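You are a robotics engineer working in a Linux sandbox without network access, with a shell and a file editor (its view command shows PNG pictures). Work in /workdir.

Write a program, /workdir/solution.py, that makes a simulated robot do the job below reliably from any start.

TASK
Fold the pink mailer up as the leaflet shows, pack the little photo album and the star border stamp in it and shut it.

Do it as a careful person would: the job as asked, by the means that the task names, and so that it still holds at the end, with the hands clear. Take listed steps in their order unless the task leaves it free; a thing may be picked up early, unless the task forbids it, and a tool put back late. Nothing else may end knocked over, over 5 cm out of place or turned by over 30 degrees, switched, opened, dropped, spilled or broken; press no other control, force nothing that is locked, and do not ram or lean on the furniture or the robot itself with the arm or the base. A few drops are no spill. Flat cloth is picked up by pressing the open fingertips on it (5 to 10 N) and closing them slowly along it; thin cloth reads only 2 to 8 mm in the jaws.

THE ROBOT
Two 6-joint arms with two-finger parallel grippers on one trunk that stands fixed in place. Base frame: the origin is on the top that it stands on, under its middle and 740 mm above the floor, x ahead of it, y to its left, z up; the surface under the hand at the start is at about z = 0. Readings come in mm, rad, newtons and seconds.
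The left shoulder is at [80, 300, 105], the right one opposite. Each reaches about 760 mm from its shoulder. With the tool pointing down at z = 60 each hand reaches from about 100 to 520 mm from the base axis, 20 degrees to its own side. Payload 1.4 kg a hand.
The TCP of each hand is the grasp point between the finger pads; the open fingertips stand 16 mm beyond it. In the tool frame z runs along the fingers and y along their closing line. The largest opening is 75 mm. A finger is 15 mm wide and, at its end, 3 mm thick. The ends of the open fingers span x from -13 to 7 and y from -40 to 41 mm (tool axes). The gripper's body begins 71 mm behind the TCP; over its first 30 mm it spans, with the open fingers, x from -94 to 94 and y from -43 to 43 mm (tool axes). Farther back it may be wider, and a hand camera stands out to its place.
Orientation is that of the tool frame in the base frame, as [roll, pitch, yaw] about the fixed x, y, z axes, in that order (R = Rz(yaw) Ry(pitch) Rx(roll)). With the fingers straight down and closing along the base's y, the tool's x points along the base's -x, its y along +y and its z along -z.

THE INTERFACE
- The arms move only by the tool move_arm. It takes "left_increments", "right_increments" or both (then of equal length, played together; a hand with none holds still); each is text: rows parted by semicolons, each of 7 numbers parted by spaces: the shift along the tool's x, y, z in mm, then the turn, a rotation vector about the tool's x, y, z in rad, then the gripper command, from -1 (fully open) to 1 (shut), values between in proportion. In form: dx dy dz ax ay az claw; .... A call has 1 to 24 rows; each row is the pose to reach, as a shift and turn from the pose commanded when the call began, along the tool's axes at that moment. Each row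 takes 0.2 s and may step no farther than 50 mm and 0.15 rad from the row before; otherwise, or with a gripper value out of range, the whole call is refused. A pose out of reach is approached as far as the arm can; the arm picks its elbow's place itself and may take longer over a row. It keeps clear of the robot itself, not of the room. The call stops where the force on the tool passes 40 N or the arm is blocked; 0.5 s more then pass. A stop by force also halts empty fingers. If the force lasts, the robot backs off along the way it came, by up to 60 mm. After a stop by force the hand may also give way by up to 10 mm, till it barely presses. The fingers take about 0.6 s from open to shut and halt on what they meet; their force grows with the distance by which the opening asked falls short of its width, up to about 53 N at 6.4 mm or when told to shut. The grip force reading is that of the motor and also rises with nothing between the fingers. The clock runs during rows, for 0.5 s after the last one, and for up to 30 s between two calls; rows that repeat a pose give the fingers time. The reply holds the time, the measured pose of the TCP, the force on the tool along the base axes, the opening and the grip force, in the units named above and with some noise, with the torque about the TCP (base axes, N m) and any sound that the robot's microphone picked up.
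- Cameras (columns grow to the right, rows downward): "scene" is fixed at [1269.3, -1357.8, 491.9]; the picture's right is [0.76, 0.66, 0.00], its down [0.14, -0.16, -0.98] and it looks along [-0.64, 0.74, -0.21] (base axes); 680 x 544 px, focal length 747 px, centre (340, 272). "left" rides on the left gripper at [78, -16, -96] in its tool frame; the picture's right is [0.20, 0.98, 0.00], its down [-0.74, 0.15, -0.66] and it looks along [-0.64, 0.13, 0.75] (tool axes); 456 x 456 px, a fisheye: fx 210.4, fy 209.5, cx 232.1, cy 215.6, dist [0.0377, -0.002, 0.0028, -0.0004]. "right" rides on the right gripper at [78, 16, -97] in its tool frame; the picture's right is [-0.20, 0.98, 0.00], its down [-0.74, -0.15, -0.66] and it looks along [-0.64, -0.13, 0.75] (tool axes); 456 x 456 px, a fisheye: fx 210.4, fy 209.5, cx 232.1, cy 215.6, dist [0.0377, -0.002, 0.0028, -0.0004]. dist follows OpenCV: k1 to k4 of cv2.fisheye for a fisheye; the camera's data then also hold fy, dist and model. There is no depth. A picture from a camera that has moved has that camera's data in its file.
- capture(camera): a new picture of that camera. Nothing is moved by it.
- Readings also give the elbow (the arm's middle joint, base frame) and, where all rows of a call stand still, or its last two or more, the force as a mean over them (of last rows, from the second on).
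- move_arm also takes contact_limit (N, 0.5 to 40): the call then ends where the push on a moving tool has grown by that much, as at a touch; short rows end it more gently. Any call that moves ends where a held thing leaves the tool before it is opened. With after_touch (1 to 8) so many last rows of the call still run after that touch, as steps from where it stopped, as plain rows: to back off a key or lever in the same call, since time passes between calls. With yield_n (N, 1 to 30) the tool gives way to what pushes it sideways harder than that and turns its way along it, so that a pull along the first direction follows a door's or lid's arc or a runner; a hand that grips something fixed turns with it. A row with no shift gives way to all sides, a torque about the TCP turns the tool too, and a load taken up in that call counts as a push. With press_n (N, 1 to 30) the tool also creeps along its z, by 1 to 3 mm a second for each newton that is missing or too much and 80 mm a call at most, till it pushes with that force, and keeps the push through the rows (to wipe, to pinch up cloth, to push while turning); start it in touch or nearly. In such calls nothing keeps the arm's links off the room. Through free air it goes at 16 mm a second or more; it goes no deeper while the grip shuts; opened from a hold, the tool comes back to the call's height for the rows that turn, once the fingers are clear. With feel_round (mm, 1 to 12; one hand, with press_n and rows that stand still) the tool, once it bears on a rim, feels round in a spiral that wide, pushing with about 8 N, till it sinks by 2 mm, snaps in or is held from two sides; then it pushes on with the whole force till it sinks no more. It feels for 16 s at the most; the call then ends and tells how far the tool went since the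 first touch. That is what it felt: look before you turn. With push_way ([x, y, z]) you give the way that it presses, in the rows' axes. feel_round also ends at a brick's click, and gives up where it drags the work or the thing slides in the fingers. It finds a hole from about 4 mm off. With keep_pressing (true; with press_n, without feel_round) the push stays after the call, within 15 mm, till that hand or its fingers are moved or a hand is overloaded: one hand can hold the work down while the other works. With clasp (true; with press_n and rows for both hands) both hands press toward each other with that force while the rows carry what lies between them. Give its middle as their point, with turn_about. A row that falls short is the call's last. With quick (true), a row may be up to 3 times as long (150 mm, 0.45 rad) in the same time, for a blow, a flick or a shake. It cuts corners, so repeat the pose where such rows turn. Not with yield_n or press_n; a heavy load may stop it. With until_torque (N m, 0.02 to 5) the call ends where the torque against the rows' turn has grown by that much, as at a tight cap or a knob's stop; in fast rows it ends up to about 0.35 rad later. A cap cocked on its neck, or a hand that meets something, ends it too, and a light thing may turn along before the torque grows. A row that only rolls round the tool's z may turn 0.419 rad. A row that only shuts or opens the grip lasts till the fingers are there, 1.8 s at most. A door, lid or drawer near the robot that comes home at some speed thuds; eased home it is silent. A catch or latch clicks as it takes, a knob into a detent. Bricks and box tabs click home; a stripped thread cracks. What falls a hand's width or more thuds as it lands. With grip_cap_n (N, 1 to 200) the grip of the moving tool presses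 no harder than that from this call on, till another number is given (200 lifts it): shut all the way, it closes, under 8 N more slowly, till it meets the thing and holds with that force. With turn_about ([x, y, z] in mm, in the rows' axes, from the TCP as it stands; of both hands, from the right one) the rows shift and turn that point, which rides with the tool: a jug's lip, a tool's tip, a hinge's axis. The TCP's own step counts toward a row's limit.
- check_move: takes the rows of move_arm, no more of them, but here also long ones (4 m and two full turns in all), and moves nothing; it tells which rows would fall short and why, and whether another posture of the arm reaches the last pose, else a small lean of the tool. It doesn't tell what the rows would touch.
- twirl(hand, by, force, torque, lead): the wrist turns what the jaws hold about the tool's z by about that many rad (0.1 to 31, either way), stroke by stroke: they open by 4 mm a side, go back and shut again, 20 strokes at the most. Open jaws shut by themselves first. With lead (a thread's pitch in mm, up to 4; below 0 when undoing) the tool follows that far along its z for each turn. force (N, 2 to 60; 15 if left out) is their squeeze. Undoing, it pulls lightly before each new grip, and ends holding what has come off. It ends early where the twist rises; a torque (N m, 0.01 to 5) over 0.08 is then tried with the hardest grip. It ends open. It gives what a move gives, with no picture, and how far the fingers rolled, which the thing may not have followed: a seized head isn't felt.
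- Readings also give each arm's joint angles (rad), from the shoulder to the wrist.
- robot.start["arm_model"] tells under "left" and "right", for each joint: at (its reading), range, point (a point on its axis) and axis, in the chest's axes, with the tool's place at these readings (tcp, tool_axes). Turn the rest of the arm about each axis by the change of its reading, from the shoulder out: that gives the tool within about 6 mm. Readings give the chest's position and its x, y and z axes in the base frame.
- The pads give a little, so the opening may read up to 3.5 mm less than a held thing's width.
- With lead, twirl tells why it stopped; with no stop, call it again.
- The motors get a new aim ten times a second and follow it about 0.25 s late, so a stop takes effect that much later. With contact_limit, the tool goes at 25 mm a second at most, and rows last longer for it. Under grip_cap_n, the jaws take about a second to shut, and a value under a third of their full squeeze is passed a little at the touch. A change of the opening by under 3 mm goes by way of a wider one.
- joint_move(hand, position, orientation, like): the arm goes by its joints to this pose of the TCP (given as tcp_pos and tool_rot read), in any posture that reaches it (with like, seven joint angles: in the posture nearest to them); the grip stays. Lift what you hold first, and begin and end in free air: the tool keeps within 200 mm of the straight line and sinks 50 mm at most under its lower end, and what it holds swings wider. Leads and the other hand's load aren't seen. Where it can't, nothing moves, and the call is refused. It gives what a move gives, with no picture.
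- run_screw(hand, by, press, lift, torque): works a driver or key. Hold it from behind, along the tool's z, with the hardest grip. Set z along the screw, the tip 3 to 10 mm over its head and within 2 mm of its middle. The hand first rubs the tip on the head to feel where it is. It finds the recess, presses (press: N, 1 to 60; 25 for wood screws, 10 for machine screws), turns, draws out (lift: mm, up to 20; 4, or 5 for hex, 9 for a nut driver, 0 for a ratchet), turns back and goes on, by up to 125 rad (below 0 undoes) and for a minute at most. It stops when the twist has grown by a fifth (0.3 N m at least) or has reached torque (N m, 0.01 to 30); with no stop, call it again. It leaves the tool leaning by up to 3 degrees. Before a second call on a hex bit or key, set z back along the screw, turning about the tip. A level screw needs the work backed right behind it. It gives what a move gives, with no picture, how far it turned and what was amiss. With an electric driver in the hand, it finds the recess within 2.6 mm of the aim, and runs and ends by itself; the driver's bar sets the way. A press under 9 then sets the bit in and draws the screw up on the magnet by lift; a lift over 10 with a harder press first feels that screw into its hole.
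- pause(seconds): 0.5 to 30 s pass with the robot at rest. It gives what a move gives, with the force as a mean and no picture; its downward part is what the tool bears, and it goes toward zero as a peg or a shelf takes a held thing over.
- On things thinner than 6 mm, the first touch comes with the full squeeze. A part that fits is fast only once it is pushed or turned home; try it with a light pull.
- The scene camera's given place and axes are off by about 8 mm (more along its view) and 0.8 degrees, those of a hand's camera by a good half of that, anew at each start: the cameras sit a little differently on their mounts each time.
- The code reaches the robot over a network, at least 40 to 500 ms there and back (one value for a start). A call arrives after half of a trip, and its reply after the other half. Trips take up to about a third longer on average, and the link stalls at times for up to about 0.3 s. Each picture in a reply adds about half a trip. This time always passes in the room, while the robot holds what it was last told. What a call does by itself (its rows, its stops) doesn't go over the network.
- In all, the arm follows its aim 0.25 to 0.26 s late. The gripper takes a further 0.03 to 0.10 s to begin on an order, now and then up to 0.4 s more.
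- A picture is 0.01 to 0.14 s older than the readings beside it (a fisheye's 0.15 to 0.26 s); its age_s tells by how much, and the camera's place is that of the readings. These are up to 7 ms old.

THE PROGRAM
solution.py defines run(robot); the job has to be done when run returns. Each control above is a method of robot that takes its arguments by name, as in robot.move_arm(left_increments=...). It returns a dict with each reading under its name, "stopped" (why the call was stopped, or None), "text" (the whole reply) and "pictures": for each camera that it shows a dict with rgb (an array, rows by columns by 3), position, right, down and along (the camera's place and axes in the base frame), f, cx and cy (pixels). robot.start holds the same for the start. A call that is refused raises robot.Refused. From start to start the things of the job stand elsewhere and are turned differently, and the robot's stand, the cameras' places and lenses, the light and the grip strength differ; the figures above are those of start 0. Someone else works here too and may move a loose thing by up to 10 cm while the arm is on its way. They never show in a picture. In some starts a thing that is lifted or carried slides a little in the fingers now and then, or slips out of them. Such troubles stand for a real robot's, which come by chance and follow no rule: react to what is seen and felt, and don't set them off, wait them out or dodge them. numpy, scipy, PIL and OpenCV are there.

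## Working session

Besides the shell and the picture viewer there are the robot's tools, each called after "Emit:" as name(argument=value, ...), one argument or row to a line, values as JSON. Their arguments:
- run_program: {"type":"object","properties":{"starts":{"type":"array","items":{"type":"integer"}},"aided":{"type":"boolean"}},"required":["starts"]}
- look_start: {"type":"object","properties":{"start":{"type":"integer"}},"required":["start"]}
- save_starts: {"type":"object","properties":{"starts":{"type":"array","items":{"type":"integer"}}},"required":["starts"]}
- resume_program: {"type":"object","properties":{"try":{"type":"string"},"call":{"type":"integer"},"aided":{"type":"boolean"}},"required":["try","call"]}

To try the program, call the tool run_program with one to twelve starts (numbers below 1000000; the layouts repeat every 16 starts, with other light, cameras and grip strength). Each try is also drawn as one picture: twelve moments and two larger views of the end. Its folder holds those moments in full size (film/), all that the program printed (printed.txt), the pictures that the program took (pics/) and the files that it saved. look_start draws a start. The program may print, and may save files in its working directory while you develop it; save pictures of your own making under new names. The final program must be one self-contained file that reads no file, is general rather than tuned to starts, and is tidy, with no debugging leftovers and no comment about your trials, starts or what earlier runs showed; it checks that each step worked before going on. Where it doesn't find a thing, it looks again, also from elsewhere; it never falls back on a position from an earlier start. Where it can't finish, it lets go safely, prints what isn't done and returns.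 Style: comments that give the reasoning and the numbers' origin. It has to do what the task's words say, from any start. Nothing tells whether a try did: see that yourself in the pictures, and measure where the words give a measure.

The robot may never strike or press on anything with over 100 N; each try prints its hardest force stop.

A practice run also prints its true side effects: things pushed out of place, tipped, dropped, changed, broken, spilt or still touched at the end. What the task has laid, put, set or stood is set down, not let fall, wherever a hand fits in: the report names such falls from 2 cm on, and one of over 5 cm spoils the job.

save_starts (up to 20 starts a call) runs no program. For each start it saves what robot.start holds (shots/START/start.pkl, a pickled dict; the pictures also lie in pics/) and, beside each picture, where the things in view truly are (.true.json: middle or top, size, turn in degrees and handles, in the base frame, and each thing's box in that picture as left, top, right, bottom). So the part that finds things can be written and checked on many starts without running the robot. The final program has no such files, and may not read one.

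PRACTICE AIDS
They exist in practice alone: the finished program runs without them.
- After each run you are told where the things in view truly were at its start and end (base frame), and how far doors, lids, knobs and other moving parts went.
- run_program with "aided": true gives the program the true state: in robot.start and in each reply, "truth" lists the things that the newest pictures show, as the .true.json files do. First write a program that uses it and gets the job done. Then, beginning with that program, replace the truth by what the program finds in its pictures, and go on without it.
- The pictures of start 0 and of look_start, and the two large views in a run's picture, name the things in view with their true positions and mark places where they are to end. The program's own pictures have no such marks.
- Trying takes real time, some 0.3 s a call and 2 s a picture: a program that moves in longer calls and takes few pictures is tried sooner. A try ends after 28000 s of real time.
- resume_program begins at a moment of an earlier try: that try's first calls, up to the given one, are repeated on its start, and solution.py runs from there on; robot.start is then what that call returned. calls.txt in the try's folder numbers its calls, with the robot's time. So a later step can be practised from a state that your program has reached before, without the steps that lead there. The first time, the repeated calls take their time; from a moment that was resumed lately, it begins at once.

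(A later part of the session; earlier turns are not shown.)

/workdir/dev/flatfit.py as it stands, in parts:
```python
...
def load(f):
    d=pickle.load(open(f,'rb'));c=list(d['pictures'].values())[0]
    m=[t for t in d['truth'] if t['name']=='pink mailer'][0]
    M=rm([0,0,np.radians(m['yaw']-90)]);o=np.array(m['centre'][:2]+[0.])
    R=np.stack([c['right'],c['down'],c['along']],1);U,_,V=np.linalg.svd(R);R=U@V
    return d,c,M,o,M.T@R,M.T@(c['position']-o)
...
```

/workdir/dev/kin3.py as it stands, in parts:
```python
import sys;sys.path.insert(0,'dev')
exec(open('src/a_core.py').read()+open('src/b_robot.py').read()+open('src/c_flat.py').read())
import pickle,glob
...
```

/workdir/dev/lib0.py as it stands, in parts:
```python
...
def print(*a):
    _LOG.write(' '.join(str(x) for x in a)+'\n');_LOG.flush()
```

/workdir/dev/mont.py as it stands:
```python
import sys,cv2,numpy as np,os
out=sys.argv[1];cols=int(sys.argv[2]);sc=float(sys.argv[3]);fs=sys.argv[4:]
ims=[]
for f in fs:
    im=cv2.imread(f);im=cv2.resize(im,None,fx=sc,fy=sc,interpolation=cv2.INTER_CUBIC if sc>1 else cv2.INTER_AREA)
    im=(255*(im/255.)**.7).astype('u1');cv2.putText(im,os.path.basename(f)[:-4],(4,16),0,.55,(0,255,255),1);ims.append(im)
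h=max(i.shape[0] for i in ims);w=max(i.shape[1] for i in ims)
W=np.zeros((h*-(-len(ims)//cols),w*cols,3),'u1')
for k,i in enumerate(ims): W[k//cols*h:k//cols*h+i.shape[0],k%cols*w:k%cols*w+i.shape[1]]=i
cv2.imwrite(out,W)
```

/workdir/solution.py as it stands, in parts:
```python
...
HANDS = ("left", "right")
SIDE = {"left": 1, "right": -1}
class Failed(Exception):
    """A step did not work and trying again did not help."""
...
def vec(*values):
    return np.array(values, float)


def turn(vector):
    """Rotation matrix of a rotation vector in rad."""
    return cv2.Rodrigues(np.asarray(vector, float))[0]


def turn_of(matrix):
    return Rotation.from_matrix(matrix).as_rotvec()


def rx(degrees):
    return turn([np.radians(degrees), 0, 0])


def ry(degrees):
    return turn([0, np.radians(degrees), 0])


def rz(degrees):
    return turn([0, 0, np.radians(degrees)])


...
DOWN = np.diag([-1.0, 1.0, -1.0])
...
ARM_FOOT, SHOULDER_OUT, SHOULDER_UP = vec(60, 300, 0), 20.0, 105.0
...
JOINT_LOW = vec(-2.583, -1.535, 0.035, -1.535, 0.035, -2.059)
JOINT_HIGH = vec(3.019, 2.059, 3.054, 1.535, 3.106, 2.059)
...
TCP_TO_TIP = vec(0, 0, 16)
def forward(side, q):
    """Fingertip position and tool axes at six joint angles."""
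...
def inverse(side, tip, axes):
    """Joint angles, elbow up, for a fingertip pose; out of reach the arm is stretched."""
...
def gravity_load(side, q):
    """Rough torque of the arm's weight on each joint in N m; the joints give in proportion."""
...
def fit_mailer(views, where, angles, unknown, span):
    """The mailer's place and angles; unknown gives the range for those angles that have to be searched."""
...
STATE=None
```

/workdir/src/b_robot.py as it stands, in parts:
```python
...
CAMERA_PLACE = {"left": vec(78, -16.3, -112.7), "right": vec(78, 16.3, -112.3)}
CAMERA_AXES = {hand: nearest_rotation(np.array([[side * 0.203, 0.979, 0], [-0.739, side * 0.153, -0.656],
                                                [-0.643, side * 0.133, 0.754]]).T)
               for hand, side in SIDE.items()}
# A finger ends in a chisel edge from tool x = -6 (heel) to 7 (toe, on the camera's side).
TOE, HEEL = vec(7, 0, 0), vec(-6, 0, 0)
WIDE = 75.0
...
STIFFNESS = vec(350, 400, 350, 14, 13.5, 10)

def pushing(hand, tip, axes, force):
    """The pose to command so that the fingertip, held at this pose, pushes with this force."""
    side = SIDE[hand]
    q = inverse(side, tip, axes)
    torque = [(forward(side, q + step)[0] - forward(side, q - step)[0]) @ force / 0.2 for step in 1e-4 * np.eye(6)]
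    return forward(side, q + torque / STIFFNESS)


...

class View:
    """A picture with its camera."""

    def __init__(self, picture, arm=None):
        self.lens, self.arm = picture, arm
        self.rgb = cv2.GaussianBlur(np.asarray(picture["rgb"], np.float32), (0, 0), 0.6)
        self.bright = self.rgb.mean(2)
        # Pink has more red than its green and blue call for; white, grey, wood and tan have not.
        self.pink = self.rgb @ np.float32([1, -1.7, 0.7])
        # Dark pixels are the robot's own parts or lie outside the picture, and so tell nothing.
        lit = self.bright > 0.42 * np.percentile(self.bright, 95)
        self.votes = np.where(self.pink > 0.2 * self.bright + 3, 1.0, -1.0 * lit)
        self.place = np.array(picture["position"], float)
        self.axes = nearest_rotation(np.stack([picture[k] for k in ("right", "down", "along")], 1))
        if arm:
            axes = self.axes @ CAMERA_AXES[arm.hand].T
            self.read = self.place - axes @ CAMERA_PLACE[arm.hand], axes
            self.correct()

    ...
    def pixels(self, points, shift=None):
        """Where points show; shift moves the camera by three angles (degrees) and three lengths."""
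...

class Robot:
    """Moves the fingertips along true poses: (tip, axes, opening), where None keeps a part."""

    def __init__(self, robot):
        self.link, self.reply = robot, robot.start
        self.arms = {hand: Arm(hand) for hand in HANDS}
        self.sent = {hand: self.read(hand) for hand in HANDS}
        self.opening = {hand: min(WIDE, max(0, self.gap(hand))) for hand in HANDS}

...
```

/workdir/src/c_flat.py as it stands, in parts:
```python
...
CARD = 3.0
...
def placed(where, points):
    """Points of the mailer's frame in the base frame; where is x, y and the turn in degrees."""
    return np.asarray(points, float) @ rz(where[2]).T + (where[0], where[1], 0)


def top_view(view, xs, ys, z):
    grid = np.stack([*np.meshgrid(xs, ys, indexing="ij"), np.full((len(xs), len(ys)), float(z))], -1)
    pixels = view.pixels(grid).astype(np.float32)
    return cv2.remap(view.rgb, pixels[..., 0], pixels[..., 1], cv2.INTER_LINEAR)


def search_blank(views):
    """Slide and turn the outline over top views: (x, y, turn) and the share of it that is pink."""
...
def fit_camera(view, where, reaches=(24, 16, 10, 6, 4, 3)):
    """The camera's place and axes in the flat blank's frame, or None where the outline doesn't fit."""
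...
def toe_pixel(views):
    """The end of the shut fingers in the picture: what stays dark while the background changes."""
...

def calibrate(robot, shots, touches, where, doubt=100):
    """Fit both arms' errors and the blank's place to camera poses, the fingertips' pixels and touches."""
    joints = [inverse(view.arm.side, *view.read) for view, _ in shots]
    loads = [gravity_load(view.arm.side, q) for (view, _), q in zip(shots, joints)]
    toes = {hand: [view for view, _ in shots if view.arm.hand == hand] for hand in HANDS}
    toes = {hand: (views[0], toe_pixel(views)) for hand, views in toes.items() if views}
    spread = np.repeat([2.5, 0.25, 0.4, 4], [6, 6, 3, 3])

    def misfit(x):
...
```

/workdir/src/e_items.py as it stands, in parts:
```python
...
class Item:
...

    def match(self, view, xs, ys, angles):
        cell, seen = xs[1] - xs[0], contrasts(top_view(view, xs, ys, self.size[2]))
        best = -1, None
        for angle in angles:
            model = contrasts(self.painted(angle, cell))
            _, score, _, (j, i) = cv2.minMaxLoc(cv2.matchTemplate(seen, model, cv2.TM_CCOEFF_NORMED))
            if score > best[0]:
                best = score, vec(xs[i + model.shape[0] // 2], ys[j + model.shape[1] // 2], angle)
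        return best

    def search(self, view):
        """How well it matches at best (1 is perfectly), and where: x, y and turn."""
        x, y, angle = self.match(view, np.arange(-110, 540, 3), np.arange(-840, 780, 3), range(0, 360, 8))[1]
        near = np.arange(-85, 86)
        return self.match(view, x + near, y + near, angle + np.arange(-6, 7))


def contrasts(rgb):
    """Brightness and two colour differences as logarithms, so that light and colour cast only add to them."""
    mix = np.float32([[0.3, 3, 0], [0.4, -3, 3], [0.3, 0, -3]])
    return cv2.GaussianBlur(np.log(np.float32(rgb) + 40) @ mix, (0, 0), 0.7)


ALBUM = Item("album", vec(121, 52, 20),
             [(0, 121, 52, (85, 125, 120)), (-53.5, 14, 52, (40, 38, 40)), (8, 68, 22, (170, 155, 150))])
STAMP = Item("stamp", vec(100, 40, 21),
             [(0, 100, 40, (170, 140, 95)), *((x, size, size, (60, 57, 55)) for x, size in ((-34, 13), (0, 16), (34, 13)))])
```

View /workdir/m.png

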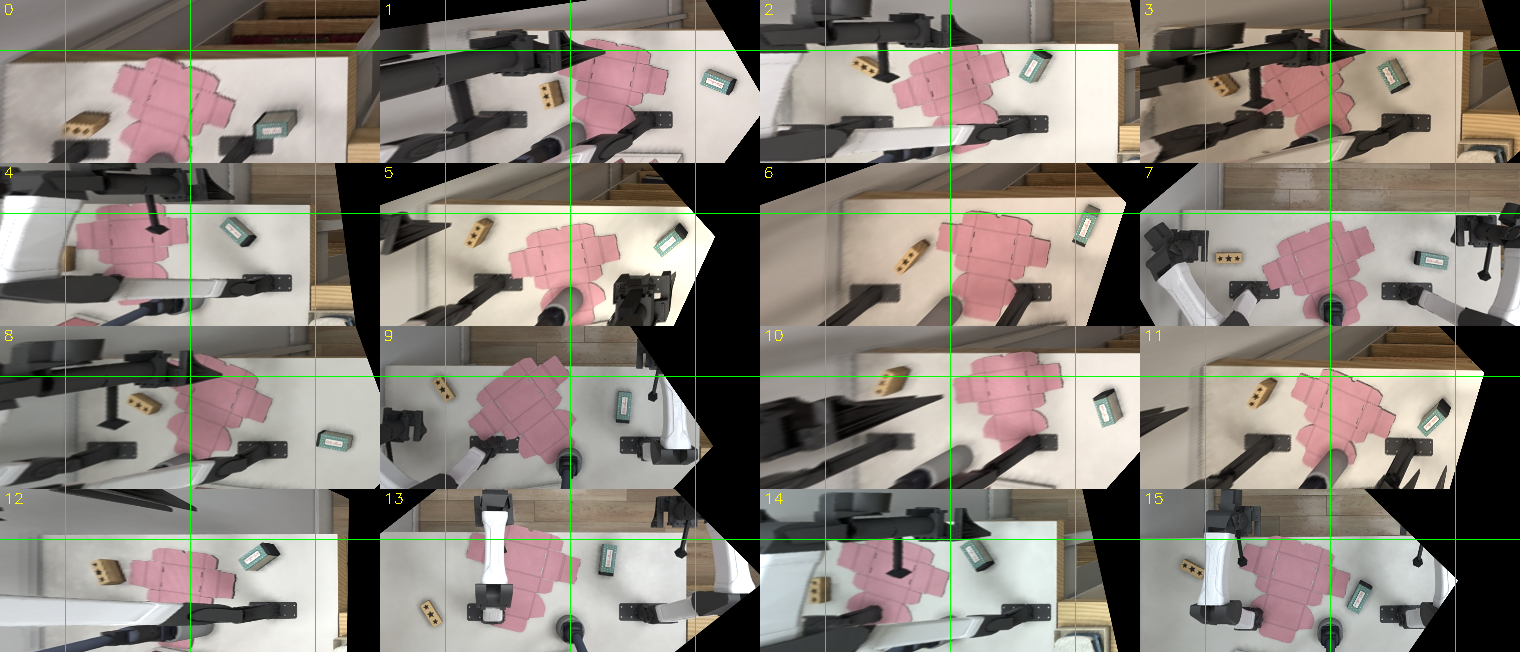

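```bash
cd /workdir && ls shots/10 shots/10/pics; python3 dev/mont.py m.png 3 0.8 shots/10/pics/*scene.png shots/10/pics/*left.png shots/6/pics/*scene.png; grep -v "stops so far" runs/033*/log.txt | cut -c1-250 | head -12; grep -n "check_move" -B3 -A3 dev/e12.py | cut -c1-200 | head -20
```

```text
shots/10:
pics
start.pkl

shots/10/pics:
000_left.json
000_left.png
000_left.true.json
000_right.json
000_right.png
000_right.true.json
000_scene.json
000_scene.png
000_scene.true.json
7-            t,A=o+k*(p-o),turn(k*tw)@F;q=inverse(SIDE[h],t,A)
8-            if (q<JOINT_LOW+.03).any() or (q>JOINT_HIGH-.03).any(): return False
9-            P.append((t,A));L.append(' '.join('%.4f'%v for v in(*F.T@(t-A@TCP_TO_TIP-o)+TCP_TO_TIP,*turn_of(F.T@A),1)))
10:        try: r=robot.check_move(**{h+'_increments':'; '.join(L)})['text']
11-        except Exception as e: r='REF '+str(e)
12-        out.append((h,P,dict(bot.sent),r));return True
13-    bot.jump('left',vec(330,230,90),DOWN);bot.jump('right',vec(300,-450,130),DOWN)
```

View /workdir/m.png

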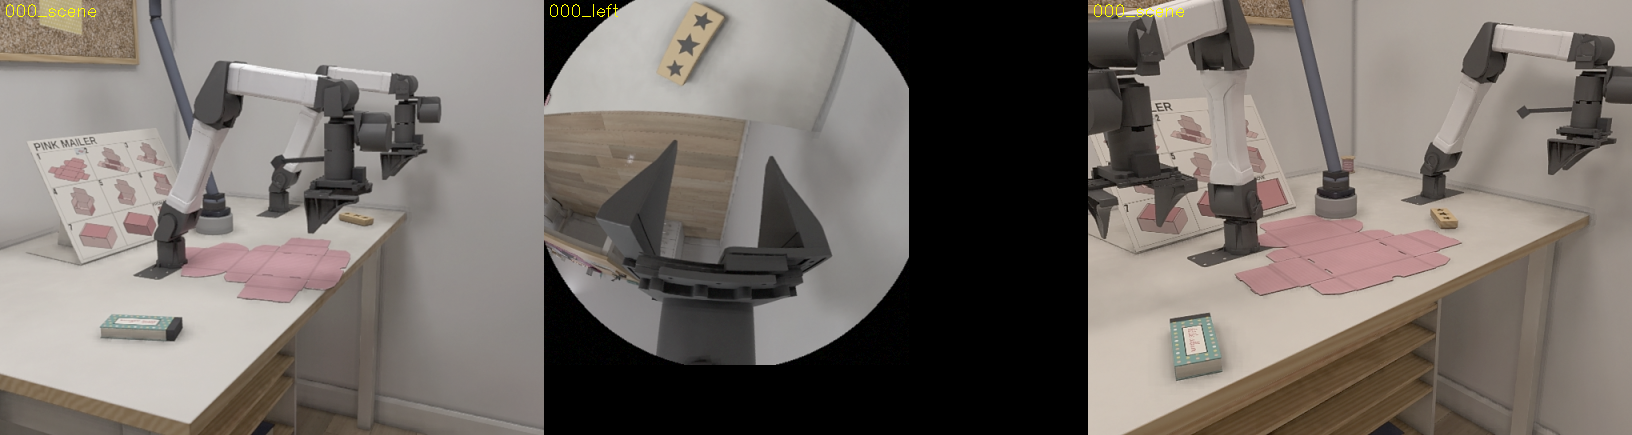

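```bash
cd /workdir; ls runs/033*/ ; python3 - <<'E'
import pickle,glob
for f in glob.glob('runs/033*/*.pkl'):
    d=pickle.load(open(f,'rb'));print(f,len(d))
    S=set()
    for x in d:
        import re
        k=re.sub(r'[\d.]+','N',x[3])[:90]
        if k not in S: S.add(k);print(repr(x[3][:330]))
        if len(S)>5: break
E
cat shots/10/pics/000_left.true.json | head -c 900; python3 -c "
import json;d=json.load(open('/workdir/shots/6/pics/000_scene.true.json'))
for t in (d if isinstance(d,list) else d['things'])[:40]:
    if 'album' in t['name'] or t['name'] in('pink mailer',) or 'front wall' in t['name']: print(t)"
```

```text
calls.txt
film
film.png
log.txt
pics
printed.txt
probe.pkl
solution.py
runs/033_start11/probe.pkl 265
'every row is in reach'
"left hand would fall short: row 21, 22, 23, 24 (row 21: the arm would meet the robot's body; short by 11.0 mm and 0.07 rad; no clear posture reaches the last pose from here; it does with the tool turned by [0.07, 0.244, 0.035] rad about the base axes)"
"left hand would fall short: row 16, 17, 18, 19, 20, 21, 22, 23, 24 (row 16: the arm would meet the robot's body; short by 7.0 mm and 0.017 rad; no clear posture reaches the last pose from here)"
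"left hand would fall short: row 23, 24 (row 23: the arm would meet the robot's body; short by 6.0 mm and 0.017 rad; no clear posture reaches the last pose from here; it does with the tool turned by [-0.209, 0.0, -0.157] rad about the base axes)"
"left hand would fall short: row 17, 18, 19, 20, 21, 22, 23, 24 (row 17: the arm would meet the robot's body; short by 6.0 mm and 0.017 rad; no clear posture reaches the last pose from here; it does with the tool turned by [-0.192, 0.401, -0.279] rad about the base axes)"
"left hand would fall short: row 10, 11, 12, 13, 14, 15, 16, 17, 18, 19, 20, 21, 22, 23, 24 (row 10: the arm would meet the robot's body; short by 10.0 mm and 0.052 rad; no clear posture reaches the last pose from here)"
{"time_s": 0.0, "things": [{"name": "pink mailer", "centre": [304.0, -202.0, 2.0], "size": [176.0, 113.0, 3.0], "yaw": 99.0, "tilt": 0, "foot_top_z": [0.0, 3.0]}, {"name": "little photo album", "centre": [218.0, -629.0, 10.0], "size": [121.0, 52.0, 20.0], "yaw": -162.0, "tilt": 0, "foot_top_z": [0.0, 20.0]}, {"name": "pink mailer inside", "top": [300.0, -203.0, 3.0], "size": [132.0, 86.0], "yaw": 99.0}, {"name": "star border stamp", "centre": [324.0, 240.0, 11.0], "size": [100.0, 40.0, 21.0], "yaw": 154.0, "tilt": 0, "foot_top_z": [0.0, 21.0], "box": [137, 0, 227, 111]}, {"name": "pink mailer left front ear", "centre": [406.0, -298.0, 2.0], "handles": [[405.0, -318.0, 2.0]], "moves": "turns", "axis": [-0.99, -0.15, 0.0], "pivot": [404.0, -273.0, 2.0], "now": -0.0, "shut_open": [90.0, 0.0]}, {"name": "pink mailer left outer wall", "centre": [322.0, -321.0, 2.0], "moves": "turns", "axis": {'name': 'pink mailer', 'centre': [246.0, -171.0, 2.0], 'size': [176.0, 113.0, 3.0], 'yaw': 80.0, 'tilt': 0, 'foot_top_z': [0.0, 3.0], 'box': [266, 300, 408, 348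]}
{'name': 'little photo album', 'centre': [334.0, -546.0, 10.0], 'size': [121.0, 52.0, 20.0], 'yaw': -24.0, 'tilt': 0, 'foot_top_z': [0.0, 20.0], 'box': [102, 391, 168, 476]}
{'name': 'pink mailer front wall', 'centre': [332.0, -186.0, 2.0], 'moves': 'turns', 'axis': [-0.17, -0.99, 0.0], 'pivot': [302.0, -181.0, 2.0], 'now': 0.0, 'shut_open': [90.0, 0.0], 'box': [309, 321, 436, 364]}
```

```bash
cd /workdir && mkdir -p old && cp -r src dev old/ && python3 - <<'E'
s=open('src/b_robot.py').read()
head=s[:s.index('def pushing')]
view=s[s.index('class View:'):s.index('class Robot:')]
new=head.replace("TOE, HEEL = vec(7, 0, 0), vec(-6, 0, 0)","TOE = vec(7, 0, 0)")+'''def pushing(side, tip, axes, force):
    """The pose to command so that the fingertip, held at this pose, pushes with this force."""
    q = inverse(side, tip, axes)
    torque = [(forward(side, q + step)[0] - forward(side, q - step)[0]) @ force / 0.2 for step in 1e-4 * np.eye(6)]
    return forward(side, q + torque / STIFFNESS)


'''+view.replace('arm.hand','arm.name')+'''class Link:
    """The robot, its newest readings and the number of clicks that it has heard."""

    def __init__(self, robot):
        self.robot, self.readings, self.clicks = robot, dict(robot.start), 0

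    def call(self, control, **arguments):
        try:
            reply = getattr(self.robot, control)(**arguments)
        except self.robot.Refused as refusal:
            raise Failed("the robot refused a move: %s" % refusal)
        self.readings.update(reply)
        self.clicks += "".join(re.findall("heard:.*", reply["text"])).count("click")
        return reply


class Arm:
    """Turns readings into true poses, and moves along true poses: (fingertip, tool axes, opening)."""

    def __init__(self, link, name):
        self.link, self.name, self.side = link, name, SIDE[name]
        self.set_errors(np.zeros(18))
        # Rows count from the commanded pose, which is known exactly only after a joint move.
        self.sent, self.exact, self.opening = self.read(), False, np.clip(self.gap(), 0, WIDE)

    def set_errors(self, errors):
        """Joint offsets (degrees), give (degrees per N m), camera turn (degrees) and shift (mm)."""
        self.errors, self.offset, self.give = errors, np.radians(errors[:6]), np.radians(errors[6:12])
        self.camera_axes = turn(np.radians(errors[12:15])) @ CAMERA_AXES[self.name]
        self.camera_place = CAMERA_PLACE[self.name] + errors[15:18]

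    def true_pose(self, tip, axes):
        q = inverse(self.side, tip, axes)
        return forward(self.side, q + self.offset + self.give * gravity_load(self.side, q))

    def command_for(self, tip, axes):
        q = inverse(self.side, tip, axes)
        q = q - self.offset - self.give * gravity_load(self.side, q)
        return forward(self.side, np.clip(q, JOINT_LOW + 0.02, JOINT_HIGH - 0.02))

    def reading(self, what):
        return self.link.readings[self.name + "_" + what]

    def read(self):
        axes = Rotation.from_euler("xyz", self.reading("tool_rot")).as_matrix()
        return vec(*self.reading("tcp_pos")) + axes @ TCP_TO_TIP, axes

    def pose(self):
        return self.true_pose(*self.read())

    def aim(self):
        return self.true_pose(*self.sent)

    def gap(self):
        return self.reading("opening")

    def picture(self):
        return View(self.link.call("capture", camera=self.name)["pictures"][self.name], self)

    def move(self, *way, step=35.0, swing=0.13, rest=0, **options):
        """Go through the poses in rows of at most step mm and swing rad, then rest for so many rows."""
        rows = [(*self.aim(), self.opening)]
        for end in way:
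            tip, axes, opening = rows[-1]
            shift, twist, grip = end[0] - tip, turn_of(end[1] @ axes.T), end[2] - opening
            count = np.ceil(max(np.linalg.norm(shift) / step, np.linalg.norm(twist) / swing, abs(grip) / 25, 1))
            rows += [(tip + part * shift, turn(part * twist) @ axes, opening + part * grip)
                     for part in np.arange(1, count + 1) / count]
        rows = rows[1:] + rows[-1:] * rest
        while rows:
            rows = rows[self.play(rows[:24], options):]

    def increments(self, rows):
        origin, frame = self.sent
        lines = []
        for tip, axes, opening in rows:
            tip, axes = self.command_for(tip, axes)
            row = *frame.T @ (tip - axes @ TCP_TO_TIP - origin) + TCP_TO_TIP, *turn_of(frame.T @ axes)
            lines.append(" ".join("%.5f" % value for value in (*row, np.clip(1 - 2 * opening / WIDE, -1, 1))))
        return {self.name + "_increments": "; ".join(lines)}

    def play(self, rows, options):
        """Send rows and tell how many of them are done."""
        reply = self.link.call("move_arm", **self.increments(rows), **options)
        if not reply["stopped"] and "out of reach" not in reply["text"]:
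            self.sent, self.opening = self.command_for(*rows[-1][:2]), rows[-1][2]
            return len(rows)
        self.sent, self.exact = self.read(), False
        # Card that only brushes past both fingers counts as a held thing that has left them.
        brushed = re.search(r"stopped in row (\\d+).*held thing left", reply["text"])
        if not brushed:
            raise Failed("the %s arm was stopped: %s" % (self.name, reply["stopped"] or "out of reach"))
        return max(1, int(brushed[1]) - 1)

    def arc(self, tip, axes, opening):
        """A way to this pose on which the joints turn evenly, so that it leads round the arm's foot."""
        begin, end = inverse(self.side, *self.aim()), inverse(self.side, tip, axes)
        count = int(np.clip(abs(end - begin).max() / 0.2, 0, 20)) + 2
        poses = [forward(self.side, q) for q in np.linspace(begin, end, count)[:-1]] + [(tip, axes)]
        heights = np.linspace(poses[0][0][2], tip[2], count)
        return [(vec(*tip[:2], z), axes, opening) for (tip, axes), z in zip(poses, heights)][1:]

    def reaches(self, *way):
        return "every row is in reach" in self.link.call("check_move", **self.increments(way))["text"]

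    def travel(self, tip, axes, opening):
        """Go to a pose in free air and come to rest there."""
        self.move(*self.arc(tip, axes, opening), step=44, swing=0.14, rest=2)
        if not self.exact:
            tip, axes = self.sent
            self.link.call("joint_move", hand=self.name, position=(tip - axes @ TCP_TO_TIP).tolist(),
                           orientation=Rotation.from_matrix(axes).as_euler("xyz").tolist())
            self.exact = True

    def feel_down(self, depth):
        """Sink by up to this depth till the fingers bear on something, and tell the fingertip's height there."""
        tip, axes = self.aim()
        idle = self.reading("contact_force")[2]
        for sunk in np.arange(3, depth, 3):
            self.move((tip - (0, 0, sunk), axes, self.opening))
            force, height = self.reading("contact_force")[2] - idle, self.pose()[0][2]
            # Friction alone can read as such a force, but it doesn't hold the hand above its aim.
            if force > 6 and height > tip[2] - sunk + 1.5:
                # The links bend by 0.13 mm for each newton, which the motors don't read.
                return height + 0.13 * force
        raise Failed("the %s hand felt no table" % self.name)
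'''
open('src/b_robot.py','w').write(new)
c=open('src/c_flat.py').read()
c=c[:c.index('def calibrate')]+'''def calibrate(arms, shots, touches, where):
    """Fit the arms' errors and the blank's place to camera poses, the fingertips' pixels and touches.

    It gives the blank's place, and for each shot how far the fingertip is from where it should be.
    """
    joints = [inverse(view.arm.side, *view.read) for view, _ in shots]
    loads = [gravity_load(view.arm.side, q) for (view, _), q in zip(shots, joints)]
    toes = [[view for view, _ in shots if view.arm is arm] for arm in arms]
    toes = [(views[0], toe_pixel(views)) for views in toes]
    # The errors' likely sizes, after the interface's description.
    spread = np.repeat([2.5, 0.25, 0.4, 4], [6, 6, 3, 3])

    def misfit(x):
        for arm, errors in zip(arms, x[:36].reshape(2, 18)):
            arm.set_errors(errors)
        tips, errors = [], [x[:18] / spread, x[18:36] / spread]
        for (view, (place, axes)), q, load in zip(shots, joints, loads):
            arm = view.arm
            tip, tool = forward(arm.side, q + arm.offset + arm.give * load)
            seen_tool = rz(x[38]) @ axes @ arm.camera_axes.T
            seen_tip = placed(x[36:], place) - seen_tool @ arm.camera_place
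            tips.append((seen_tip - tip) / 1.3)
            errors.append(np.degrees(turn_of(seen_tool @ tool.T)) / 0.35)
            if view in touches:
                errors.append([((seen_tip + seen_tool @ TOE)[2] - CARD + 0.2) / 0.15])
        for view, pixel in toes:
            toe = view.place + view.axes @ view.arm.camera_axes.T @ (TOE - view.arm.camera_place)
            errors.append((view.pixels(toe) - pixel) / 0.3)
        return np.concatenate(tips + errors)

    start = least_squares(misfit, np.r_[np.zeros(36), where], max_nfev=4).x
    x = least_squares(misfit, start, loss="soft_l1", max_nfev=8).x
    return x[36:], 1.3 * np.linalg.norm(misfit(x)[:3 * len(shots)].reshape(-1, 3), axis=1)
'''
open('src/c_flat.py','w').write(c)
e=open('src/e_items.py').read()
e=e.replace('''    def match(self, view, xs, ys, angles):
        cell, seen = xs[1] - xs[0], contrasts(top_view(view, xs, ys, self.size[2]))''','''    def match(self, view, floor, xs, ys, angles):
        cell, seen = xs[1] - xs[0], contrasts(top_view(view, xs, ys, floor + self.size[2]))''')
e=e[:e.index('    def search')]+'''    def search(self, view, near=(220, 0), span=(330, 820), floor=0):
        """How well it matches at best (1 is perfectly), and where: x, y and turn."""
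        xs, ys = (middle + np.arange(-half, half, 3) for middle, half in zip(near, span))
        x, y, angle = self.match(view, floor, xs, ys, range(0, 360, 8))[1]
        close = np.arange(-85, 86)
        return self.match(view, floor, x + close, y + close, angle + np.arange(-6, 7))


'''+e[e.index('def contrasts'):]
open('src/e_items.py','w').write(e)
E
cat > src/g_job.py <<'E'


# ---------------------------------------------------------------- hands at the mailer

# Poses at the mailer are written for the left hand in the mailer's frame; the right one mirrors them.

def across(tilt=0, lean=0):
    """Fingers that close along y, the hand tilted to its own side and leaning to the front (degrees)."""
    return rx(-tilt) @ ry(lean) @ DOWN


def along(tilt=0, lean=0):
    """The same for fingers that close along x; the camera is then on the hand's own side."""
    return ry(lean) @ rx(-tilt) @ rz(-90) @ DOWN


def rear_pad(opening):
    """The end of the rear (or, across, of the inner) finger in tool axes."""
    return vec(0, -opening / 2, 0)


# Two places to look from, clear of the standing lid and of a hand on the front wall, and one to wait at.
OUTLOOKS = (((20, 85, 130), along(20)), ((25, 45, 185), along(22)))
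WAITING = (20, 200, 140), along(30)


class Hand(Arm):
    def __init__(self, job, name):
        super().__init__(job.link, name)
        self.job, self.mirror = job, np.diag([1.0, self.side, 1.0])

    def at(self, point, axes, opening=0, part=(0, 0, 0), push=None, where=None):
        """The pose that has this part of the tool at this point, pushing with this force."""
        where = self.job.where if where is None else where
        frame = rz(where[2]) @ self.mirror
        pose = vec(*where[:2], 0) + frame @ (point - axes @ part), frame @ axes @ self.mirror
        return (*(pose if push is None else pushing(self.side, *pose, frame @ push)), opening)

    def local(self):
        """Where the hand is, as point and axes for at()."""
        (tip, axes), frame = self.pose(), rz(self.job.where[2]) @ self.mirror
        return frame.T @ (tip - vec(*self.job.where[:2], 0)), frame.T @ axes @ self.mirror

    def wait(self):
        self.travel(*self.at(*WAITING, where=self.job.home))

    def withdraw(self, opening=40):
        """Stop pushing, open, and back out along the fingers."""
        tip, axes = self.pose()
        self.move((tip, axes, self.opening), (tip, axes, opening), (tip - 85 * axes[:, 2], axes, opening),
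                  grip_cap_n=200)

    def check_pinch(self, what):
        # The card reads 1.7 to 2.7 mm in the shut jaws.
        if not 0.8 < self.gap() < 5:
            raise Failed("%s isn't between the fingers" % what)

    def carry(self, where):
        """Take the pinched mailer to another place, just clear of the table."""
        point, axes = self.local()
        self.move(self.at(point + (0, 0, 6), axes), self.at(point + (0, 0, 6), axes, where=where),
                  self.at(point, axes, where=where), step=15, swing=0.06)
        self.job.where = where


class Job:
    """What is known of the mailer and the things to pack."""

    def __init__(self, robot):
        self.link = Link(robot)
        self.hands = self.left, self.right = [Hand(self, name) for name in HANDS]
        self.left.other, self.right.other = self.right, self.left
        self.where, self.home, self.angles, self.places = None, None, {}, {}

    def nearer_hand(self, y):
        return self.left if y > 0 else self.right

    def dwell(self, seconds):
        self.link.call("pause", seconds=seconds)

    def look(self, hand, unknown, outlooks=OUTLOOKS):
        """Measure the mailer's place and the unknown angles, each within its range."""
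        for span in (25, 120):
            for outlook in outlooks:
                hand.travel(*hand.at(*outlook))
                where, angles, support, _ = fit_mailer([hand.picture()], self.where, self.angles, unknown, span)
                if support.mean() > 0.4:
                    self.where, self.angles = where, angles
                    return angles
        raise Failed("the mailer doesn't look as it should")
E
cat > src/h_ready.py <<'E'


# ---------------------------------------------------------------- getting ready

# The postures of the work to come, in which each hand measures its errors against the flat blank.
# The first five are high enough for an arm that isn't calibrated yet.
SIGHTINGS = [((10, 150, 130), along(20)), ((70, 40, 70), along(0, -15)), ((70, 60, 150), across(10, -10)),
             ((20, 110, 100), across(45)), ((60, 160, 80), rz(45) @ across(0, 10)),
             ((0, 85, 45), across(0, 20)), ((-50, 110, 30), across(45)), ((-65, 60, 35), along(20, -30)),
             ((55, 58, 30), along(32)), ((20, 120, 45), along(42)), ((-45, 80, 125), along(42, -10)),
             ((-30, 20, 185), along(30)), ((0, 10, 60), along())]
# True matches of a thing's top score 0.64 and more, false ones less than 0.5.
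MATCH = 0.56


def overlook(hand, y):
    """A picture of the table from above, out of reach of all that stands on it."""
    tip = vec(300, y, 170)
    bearing = np.degrees(np.arctan2(y - hand.side * ARM_FOOT[1], tip[0] - ARM_FOOT[0]))
    hand.travel(tip, rz(bearing) @ across(0, -10), 0)
    return hand.picture()


def find_blank(job):
    for y in (230, 150, 300):
        where, score = search_blank([overlook(hand, hand.side * y) for hand in job.hands])
        if score > 0.4:
            return where
    raise Failed("the flat mailer isn't to be seen")


def measure_arms(job, station, sightings, touch):
    """Calibrate both arms on the flat blank, from poses round a station."""
    shots, touches = [], []
    for hand in job.hands:
        views = []
        for sighting in sightings:
            hand.travel(*hand.at(*sighting, where=station))
            views.append(hand.picture())
        if touch:
            # Tilted, the finger touches with its toe, and that fixes the camera's distance from it.
            hand.move(hand.at((10, 30, 13), along(10), part=TOE), step=20)
            hand.feel_down(30)
            touches.append(hand.picture())
            hand.move(hand.at((10, 40, 50), along(10)))
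        hand.wait()
        fits = [(view, fit_camera(view, job.where)) for view in views + touches[-1:]]
        fits = [(view, fit) for view, fit in fits if fit]
        if len(fits) < 0.6 * len(views):
            raise Failed("the blank isn't where it was")
        shots += fits
    job.where, misses = calibrate(job.hands, shots, touches, job.where)
    if np.percentile(misses, 80) > 5:
        raise Failed("the blank has moved between the pictures")


def survey(job):
    job.where = find_blank(job)
    # Both arms work best 285 mm ahead. There is surely room beside the place where the blank lies,
    # so the work stays a little toward that side.
    job.first_y, job.home = job.where[1], vec(285, np.clip(0.3 * job.where[1], -60, 60), 0)
    measure_arms(job, vec(280, np.clip(job.where[1] / 2, -90, 90), 0), SIGHTINGS[:5], touch=False)


def slide_blank(job):
    """Slide the flat blank to the working place under two fingertips, which grip it better than the table does."""
    hand = job.nearer_hand(job.where[1])
    for _ in range(6):
        job.look(hand, {}, (((40, 40, 90), along(10)), *OUTLOOKS))
        off = job.home - job.where
        if (abs(off) < (8, 12, 3)).all():
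            return hand.wait()
        hand.move(hand.at((0, 0, 16), along(), WIDE), step=25)
        point = vec(0, 0, hand.feel_down(35))
        friction = rz(-job.where[2]) @ vec(*off[:2], 0) / max(np.hypot(*off[:2]), 30) @ hand.mirror * 0.3
        hand.move(hand.at(point, along(), WIDE, push=(0, 0, -10)),
                  *[hand.at(point, along(), WIDE, push=10 * (friction - (0, 0, 1)), where=job.where + part * off)
                    for part in np.linspace(0, 1, 5)], step=15, swing=0.06)
        job.where = job.home
        hand.move(hand.at(point + (0, 0, 4), along(), WIDE), step=4)
        hand.move(hand.at((0, 0, 40), along(), WIDE))
    raise Failed("the blank doesn't slide")


def settle(job):
    slide_blank(job)
    measure_arms(job, job.where, SIGHTINGS, touch=True)
E
cat > src/i_things.py <<'E'


# ---------------------------------------------------------------- handling the things to pack

def find(job, item):
    """Look for a thing on the table: beside where the blank lay, then from other places."""
    sides = (job.right, job.left) if item is ALBUM else job.hands
    for out in (300, 150):
        for hand in sides:
            score, place = item.search(overlook(hand, hand.side * max(190, hand.side * job.first_y + out)))
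            if score > MATCH:
                job.places[item] = place
                return hand
            hand.wait()
    raise Failed("the %s isn't to be seen" % item.name)


def grasp_pose(place, grasp, height, opening):
    """The pose at a thing; a grasp is a half turn or none, and a lean away from the camera's side."""
    frame = rz(place[2] + grasp[0])
    # The pads widen toward the heel, so their middle is 8 mm from that of the fingers' end.
    return vec(*place[:2], height) + frame @ (-8, 0, 0), frame @ across(0, grasp[1]), opening


def choose_grasp(hand, place):
    """Upright if it can be; close to the arm's foot the camera needs a lean to clear the shoulder."""
    def joints(grasp):
        return inverse(hand.side, *grasp_pose(place, grasp, 70, WIDE)[:2])

    for lean in (0, -12, 15, 30):
        for grasp in sorted(((0, lean), (180, lean)), key=lambda grasp: abs(joints(grasp)[5])):
            if ((JOINT_LOW + 0.1 < joints(grasp)) & (joints(grasp) < JOINT_HIGH - 0.1)).all() and hand.reaches(
                    *hand.arc(*grasp_pose(place, grasp, 70, WIDE)), grasp_pose(place, grasp, 0, WIDE)):
                return grasp
    raise Failed("the hand can't get at it")


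def pick_up(job, hand, item):
    """Pick a thing up from the table, with the fingertips 6 mm above its underside; gives the hand's lean."""
    # Somebody may move it, so it has to show twice at the same place, with the hand right above it.
    for tries in range(6):
        grasp = choose_grasp(hand, job.places[item])
        hand.travel(*grasp_pose(job.places[item], grasp, 70, WIDE))
        score, place = item.search(hand.picture(), job.places[item], (190, 190))
        if score < MATCH:
            del job.places[item]
            raise Failed("the %s isn't where it was" % item.name)
        off = place - job.places[item]
        off[2] = (off[2] + 90) % 180 - 90
        place = job.places[item] = job.places[item] + off
        if tries and (abs(off) < 4).all():
            break
    hand.move(grasp_pose(place, grasp, 30, WIDE), step=25)
    hand.move(grasp_pose(place, grasp, 12, WIDE), step=9)
    floor = hand.feel_down(30)
    hand.move(grasp_pose(place, grasp, floor + 6, WIDE), grasp_pose(place, grasp, floor + 6, 0), rest=3, grip_cap_n=30)
    check_held(hand, item)
    hand.move(grasp_pose(place, grasp, floor + 22, 0), step=12)
    return grasp[1]


def check_held(hand, item):
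    if abs(hand.gap() - item.size[1]) > 5:
        raise Failed("the %s isn't between the fingers" % item.name)


def let_go_of(hand, item):
    tip, axes = hand.aim()
    opening = item.size[1] + 10
    hand.move((tip, axes, opening), (tip, axes, opening), (tip + (0, 0, 70), axes, opening), step=24, grip_cap_n=200)


def set_aside(job, hand, item, lean):
    """Set the held thing down beyond the 340 mm from the mailer's middle in which the hands work low."""
    place = vec(275, job.home[1] + hand.side * (350 + item.size[1] / 2), 0)
    hand.move(*hand.arc(*grasp_pose(place, (0, lean), 22, 0)), step=25)
    check_held(hand, item)
    hand.move(grasp_pose(place, (0, lean), hand.feel_down(36), 0))
    let_go_of(hand, item)
    job.places[item] = place


def make_room(job, item):
    hand = find(job, item)
    _, y, angle = job.places[item]
    if abs(y - job.home[1]) - abs(rz(angle)[1]) @ item.size / 2 < 335:
        set_aside(job, hand, item, pick_up(job, hand, item))
    hand.wait()
E
cat > dev/dbg.py <<'E'

import pickle,time,sys,base64,traceback,zlib
np.set_printoptions(precision=1,suppress=True,linewidth=200)
_LOG=open('log.txt','w')
def log(*a):
    _LOG.write(' '.join(str(x) for x in a)+'\n');_LOG.flush()
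NAMES={'front wall':'front','back wall':'back','lid':'lid','tuck flap':'flap'}
SHORT={'front':'F','back':'B','lid':'L','flap':'f'}
for _s,_t in(('right',1),('left',-1)):
    for _n,_k,_z in(('inner wall','inner','in'),('wall top','top','top'),('outer wall','outer','out'),('front ear','front ear','fe'),('back ear','back ear','be'),('lid wing','wing','w')):
        NAMES[_s+' '+_n]=(_k,_t);SHORT[_k,_t]=_z+'+-'[_t<0]
class D: n=0;where=None;tilt=0;ang={};items={};job=None;view=None
_call=Link.call
def call(s,control,**a):
    D.n+=1
    try: r=_call(s,control,**a)
    except Failed as e: log('   [%d] REFUSED'%D.n,e);raise
    for t in r.get('truth') or []:
        if t['name']=='pink mailer': D.where=vec(*t['centre'][:2],t['yaw']-90);D.tilt=t['tilt']
        elif 'now' in t and t['name'][12:] in NAMES: D.ang[NAMES[t['name'][12:]]]=t['now']
        elif t['name'][-5:] in('album','stamp') and 'centre' in t: D.items[t['name'][-5:]]=(*t['centre'],t['yaw'],t['tilt'])
    for l in r['text'].split('\n'):
        if not l.startswith(('left_','right_','time','chest','taken','truth','every row')) and 'joints allow' not in l and 'stops so far' not in l: log('   [%d]'%D.n,l[:170])
    if control=='capture':
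        c=a['camera'];p=r['pictures'][c];cv2.imwrite('v%03d%s.png'%(D.n,c[0]),p['rgb'][...,::-1]);J=D.job
        f=sys._getframe();st=[]
        while f: st.append(f.f_code.co_name);f=f.f_back
        pickle.dump(dict(lens={k:x for k,x in p.items() if k!='rgb'},cam=c,where=D.where,tilt=D.tilt,ang=dict(D.ang),items=dict(D.items),errors={h.name:h.errors for h in J.hands},poses={h.name:(*h.pose(),h.gap()) for h in J.hands},prior=(J.where,dict(J.angles)),stack=st,tag=getattr(D,'tag',None)),open('v%03d.pkl'%D.n,'wb'))
    return r
Link.call=call
def angs(a,keys=None): return ' '.join('%s=%.0f'%(SHORT[k],x) for k,x in sorted(a.items(),key=str) if (k in keys if keys is not None else abs(x)>2.5 and not(isinstance(k,tuple) and k[0]!='wing' and abs(x-90)<3.5 and a.get(('outer',k[1]),0)>80)))
def st(h,tag=''):
    M=(rz(D.job.where[2])@h.mirror).T
    log('   [%d]'%D.n,tag,h.name[0],h.local()[0],'err',M@(h.pose()[0]-h.aim()[0]),'F',M@h.reading('contact_force'),'gap',h.gap())
def see(tag,*cams):
    D.tag=tag
    for c in cams: D.job.link.call('capture',camera=getattr(c,'name',c))
    D.tag=None;log('[%d]'%D.n,tag,D.where,'tilt %d'%D.tilt if D.tilt>1 else '',angs(D.ang))
def wrap(name,after,owner=None):
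    f=getattr(owner,name) if owner else globals()[name]
    def g(*a,**k):
        r=f(*a,**k);after(r,*a,**k);return r
    g.__name__=name
    setattr(owner,name,g) if owner else globals().__setitem__(name,g)
wrap('search_blank',lambda r,*a:log('search',r[0],'%.2f'%r[1],'true',D.where))
wrap('calibrate',lambda r,arms,shots,*a:log('cal',r[0],'true',D.where,'n',len(shots),'miss',r[1].round(0).astype(int),'cam',*[h.errors[15:] for h in arms]))
wrap('search',lambda r,s,*a,**k:log('[%d]'%D.n,s.name,'%.2f'%r[0],r[1],'true',D.items.get(s.name)),Item)
wrap('feel_down',lambda r,s,*a:st(s,'felt %.1f'%r),Arm)
wrap('choose_grasp',lambda r,*a:r[1] and log('   grasp',r))
def _fit(r,views,where,angles,unknown,span):
    keys=set(unknown)|{k for k in('front','back') if angles.get(k)}
    log('[%d]'%D.n,'fit',views[0].arm.name[0],r[0],'s %.2f n %d'%(r[2].mean(),len(r[2])),angs(r[1],keys),*(['| d',r[0]-D.where-D.bias,angs(D.ang,keys)] if D.where is not None else []))
D.bias=np.zeros(3)
wrap('fit_mailer',_fit)
def _bias(r,*a):
    if D.where is not None: D.bias=r[0]-D.where
wrap('calibrate',_bias)
def mark(J,k):
    s=dict(n=D.n,k=k,job={a:b for a,b in J.__dict__.items() if a not in('link','hands','left','right','places')},places={i.name:p for i,p in J.places.items()},
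      hands=[{a:b for a,b in h.__dict__.items() if a not in('link','job','other')} for h in J.hands],readings={a:b for a,b in J.link.readings.items() if a not in('pictures','truth','text')},D=(D.where,D.ang,D.items,D.bias))
    pickle.dump(s,open('mark_%d.pkl'%k,'wb'))
def restore(J):
    s=pickle.loads(base64.b64decode(STATE));D.n=s['n'];J.__dict__.update(s['job']);J.places={i:s['places'][i.name] for i in(ALBUM,STAMP) if i.name in s['places']}
    for h,d in zip(J.hands,s['hands']): h.__dict__.update(d)
    J.link.readings.update(s['readings']);D.where,D.ang,D.items,D.bias=s['D'];return s['k']
def run(robot):
    J=D.job=Job(robot);first=restore(J) if STATE else 0
    for k,(what,step,*args) in enumerate(plan(J)):
        if k<first: continue
        if k: mark(J,k)
        if k>=LAST: break
        log('==',k,step.__name__,*[a.name for a in args],'call',D.n,'t=%.0f'%J.link.readings['time'])
        try: attempt(J,step,*args) if RETRY else step(J,*args)
        except Exception as e:
            log('FAIL',repr(e),[(t.name,t.lineno) for t in traceback.extract_tb(e.__traceback__)][1:4]);see('end','left','right','scene');return
    see('END t=%.0f'%J.link.readings['time'],'scene');log(D.items)
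E
cat > dev/mk.sh <<'E'
#!/bin/bash
# usage: [M=RUNNO_startN:k] [LAST=k] [RETRY=1] dev/mk.sh [extra files]
cd /workdir; cat src/[a-w]_*.py dev/dbg.py "$@" > solution.py
if [ -n "$M" ]; then F=$(ls runs/${M%:*}*/mark_${M#*:}.pkl | head -1); echo "STATE='$(base64 -w0 $F)'" >> solution.py; python3 -c "import pickle;print('$F call',pickle.load(open('$F','rb'))['n'])"; else echo "STATE=None" >> solution.py; fi
echo "LAST=${LAST:-99};RETRY=${RETRY:-0}" >> solution.py
python3 -c "import ast;ast.parse(open('solution.py').read())"; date
E
cat > /tmp/x.py <<'E'
def plan(job): return [('',survey),('',make_room,ALBUM),('',make_room,STAMP),('',settle)]
_mv=Arm.move
def mv(s,*w,**k):
    _mv(s,*w,**k)
    if sys._getframe(1).f_code.co_name=='slide_blank' and k.get('swing'): st(s,'slid');see('slid',s)
Arm.move=mv
E
dev/mk.sh /tmp/x.py; python3 -c "
import os;os.chdir('/tmp');exec(open('/workdir/solution.py').read())"; python3 -m pyflakes solution.py 2>&1 | head -3
```

```text
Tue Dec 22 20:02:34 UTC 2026
python3.13: No module named pyflakes
```

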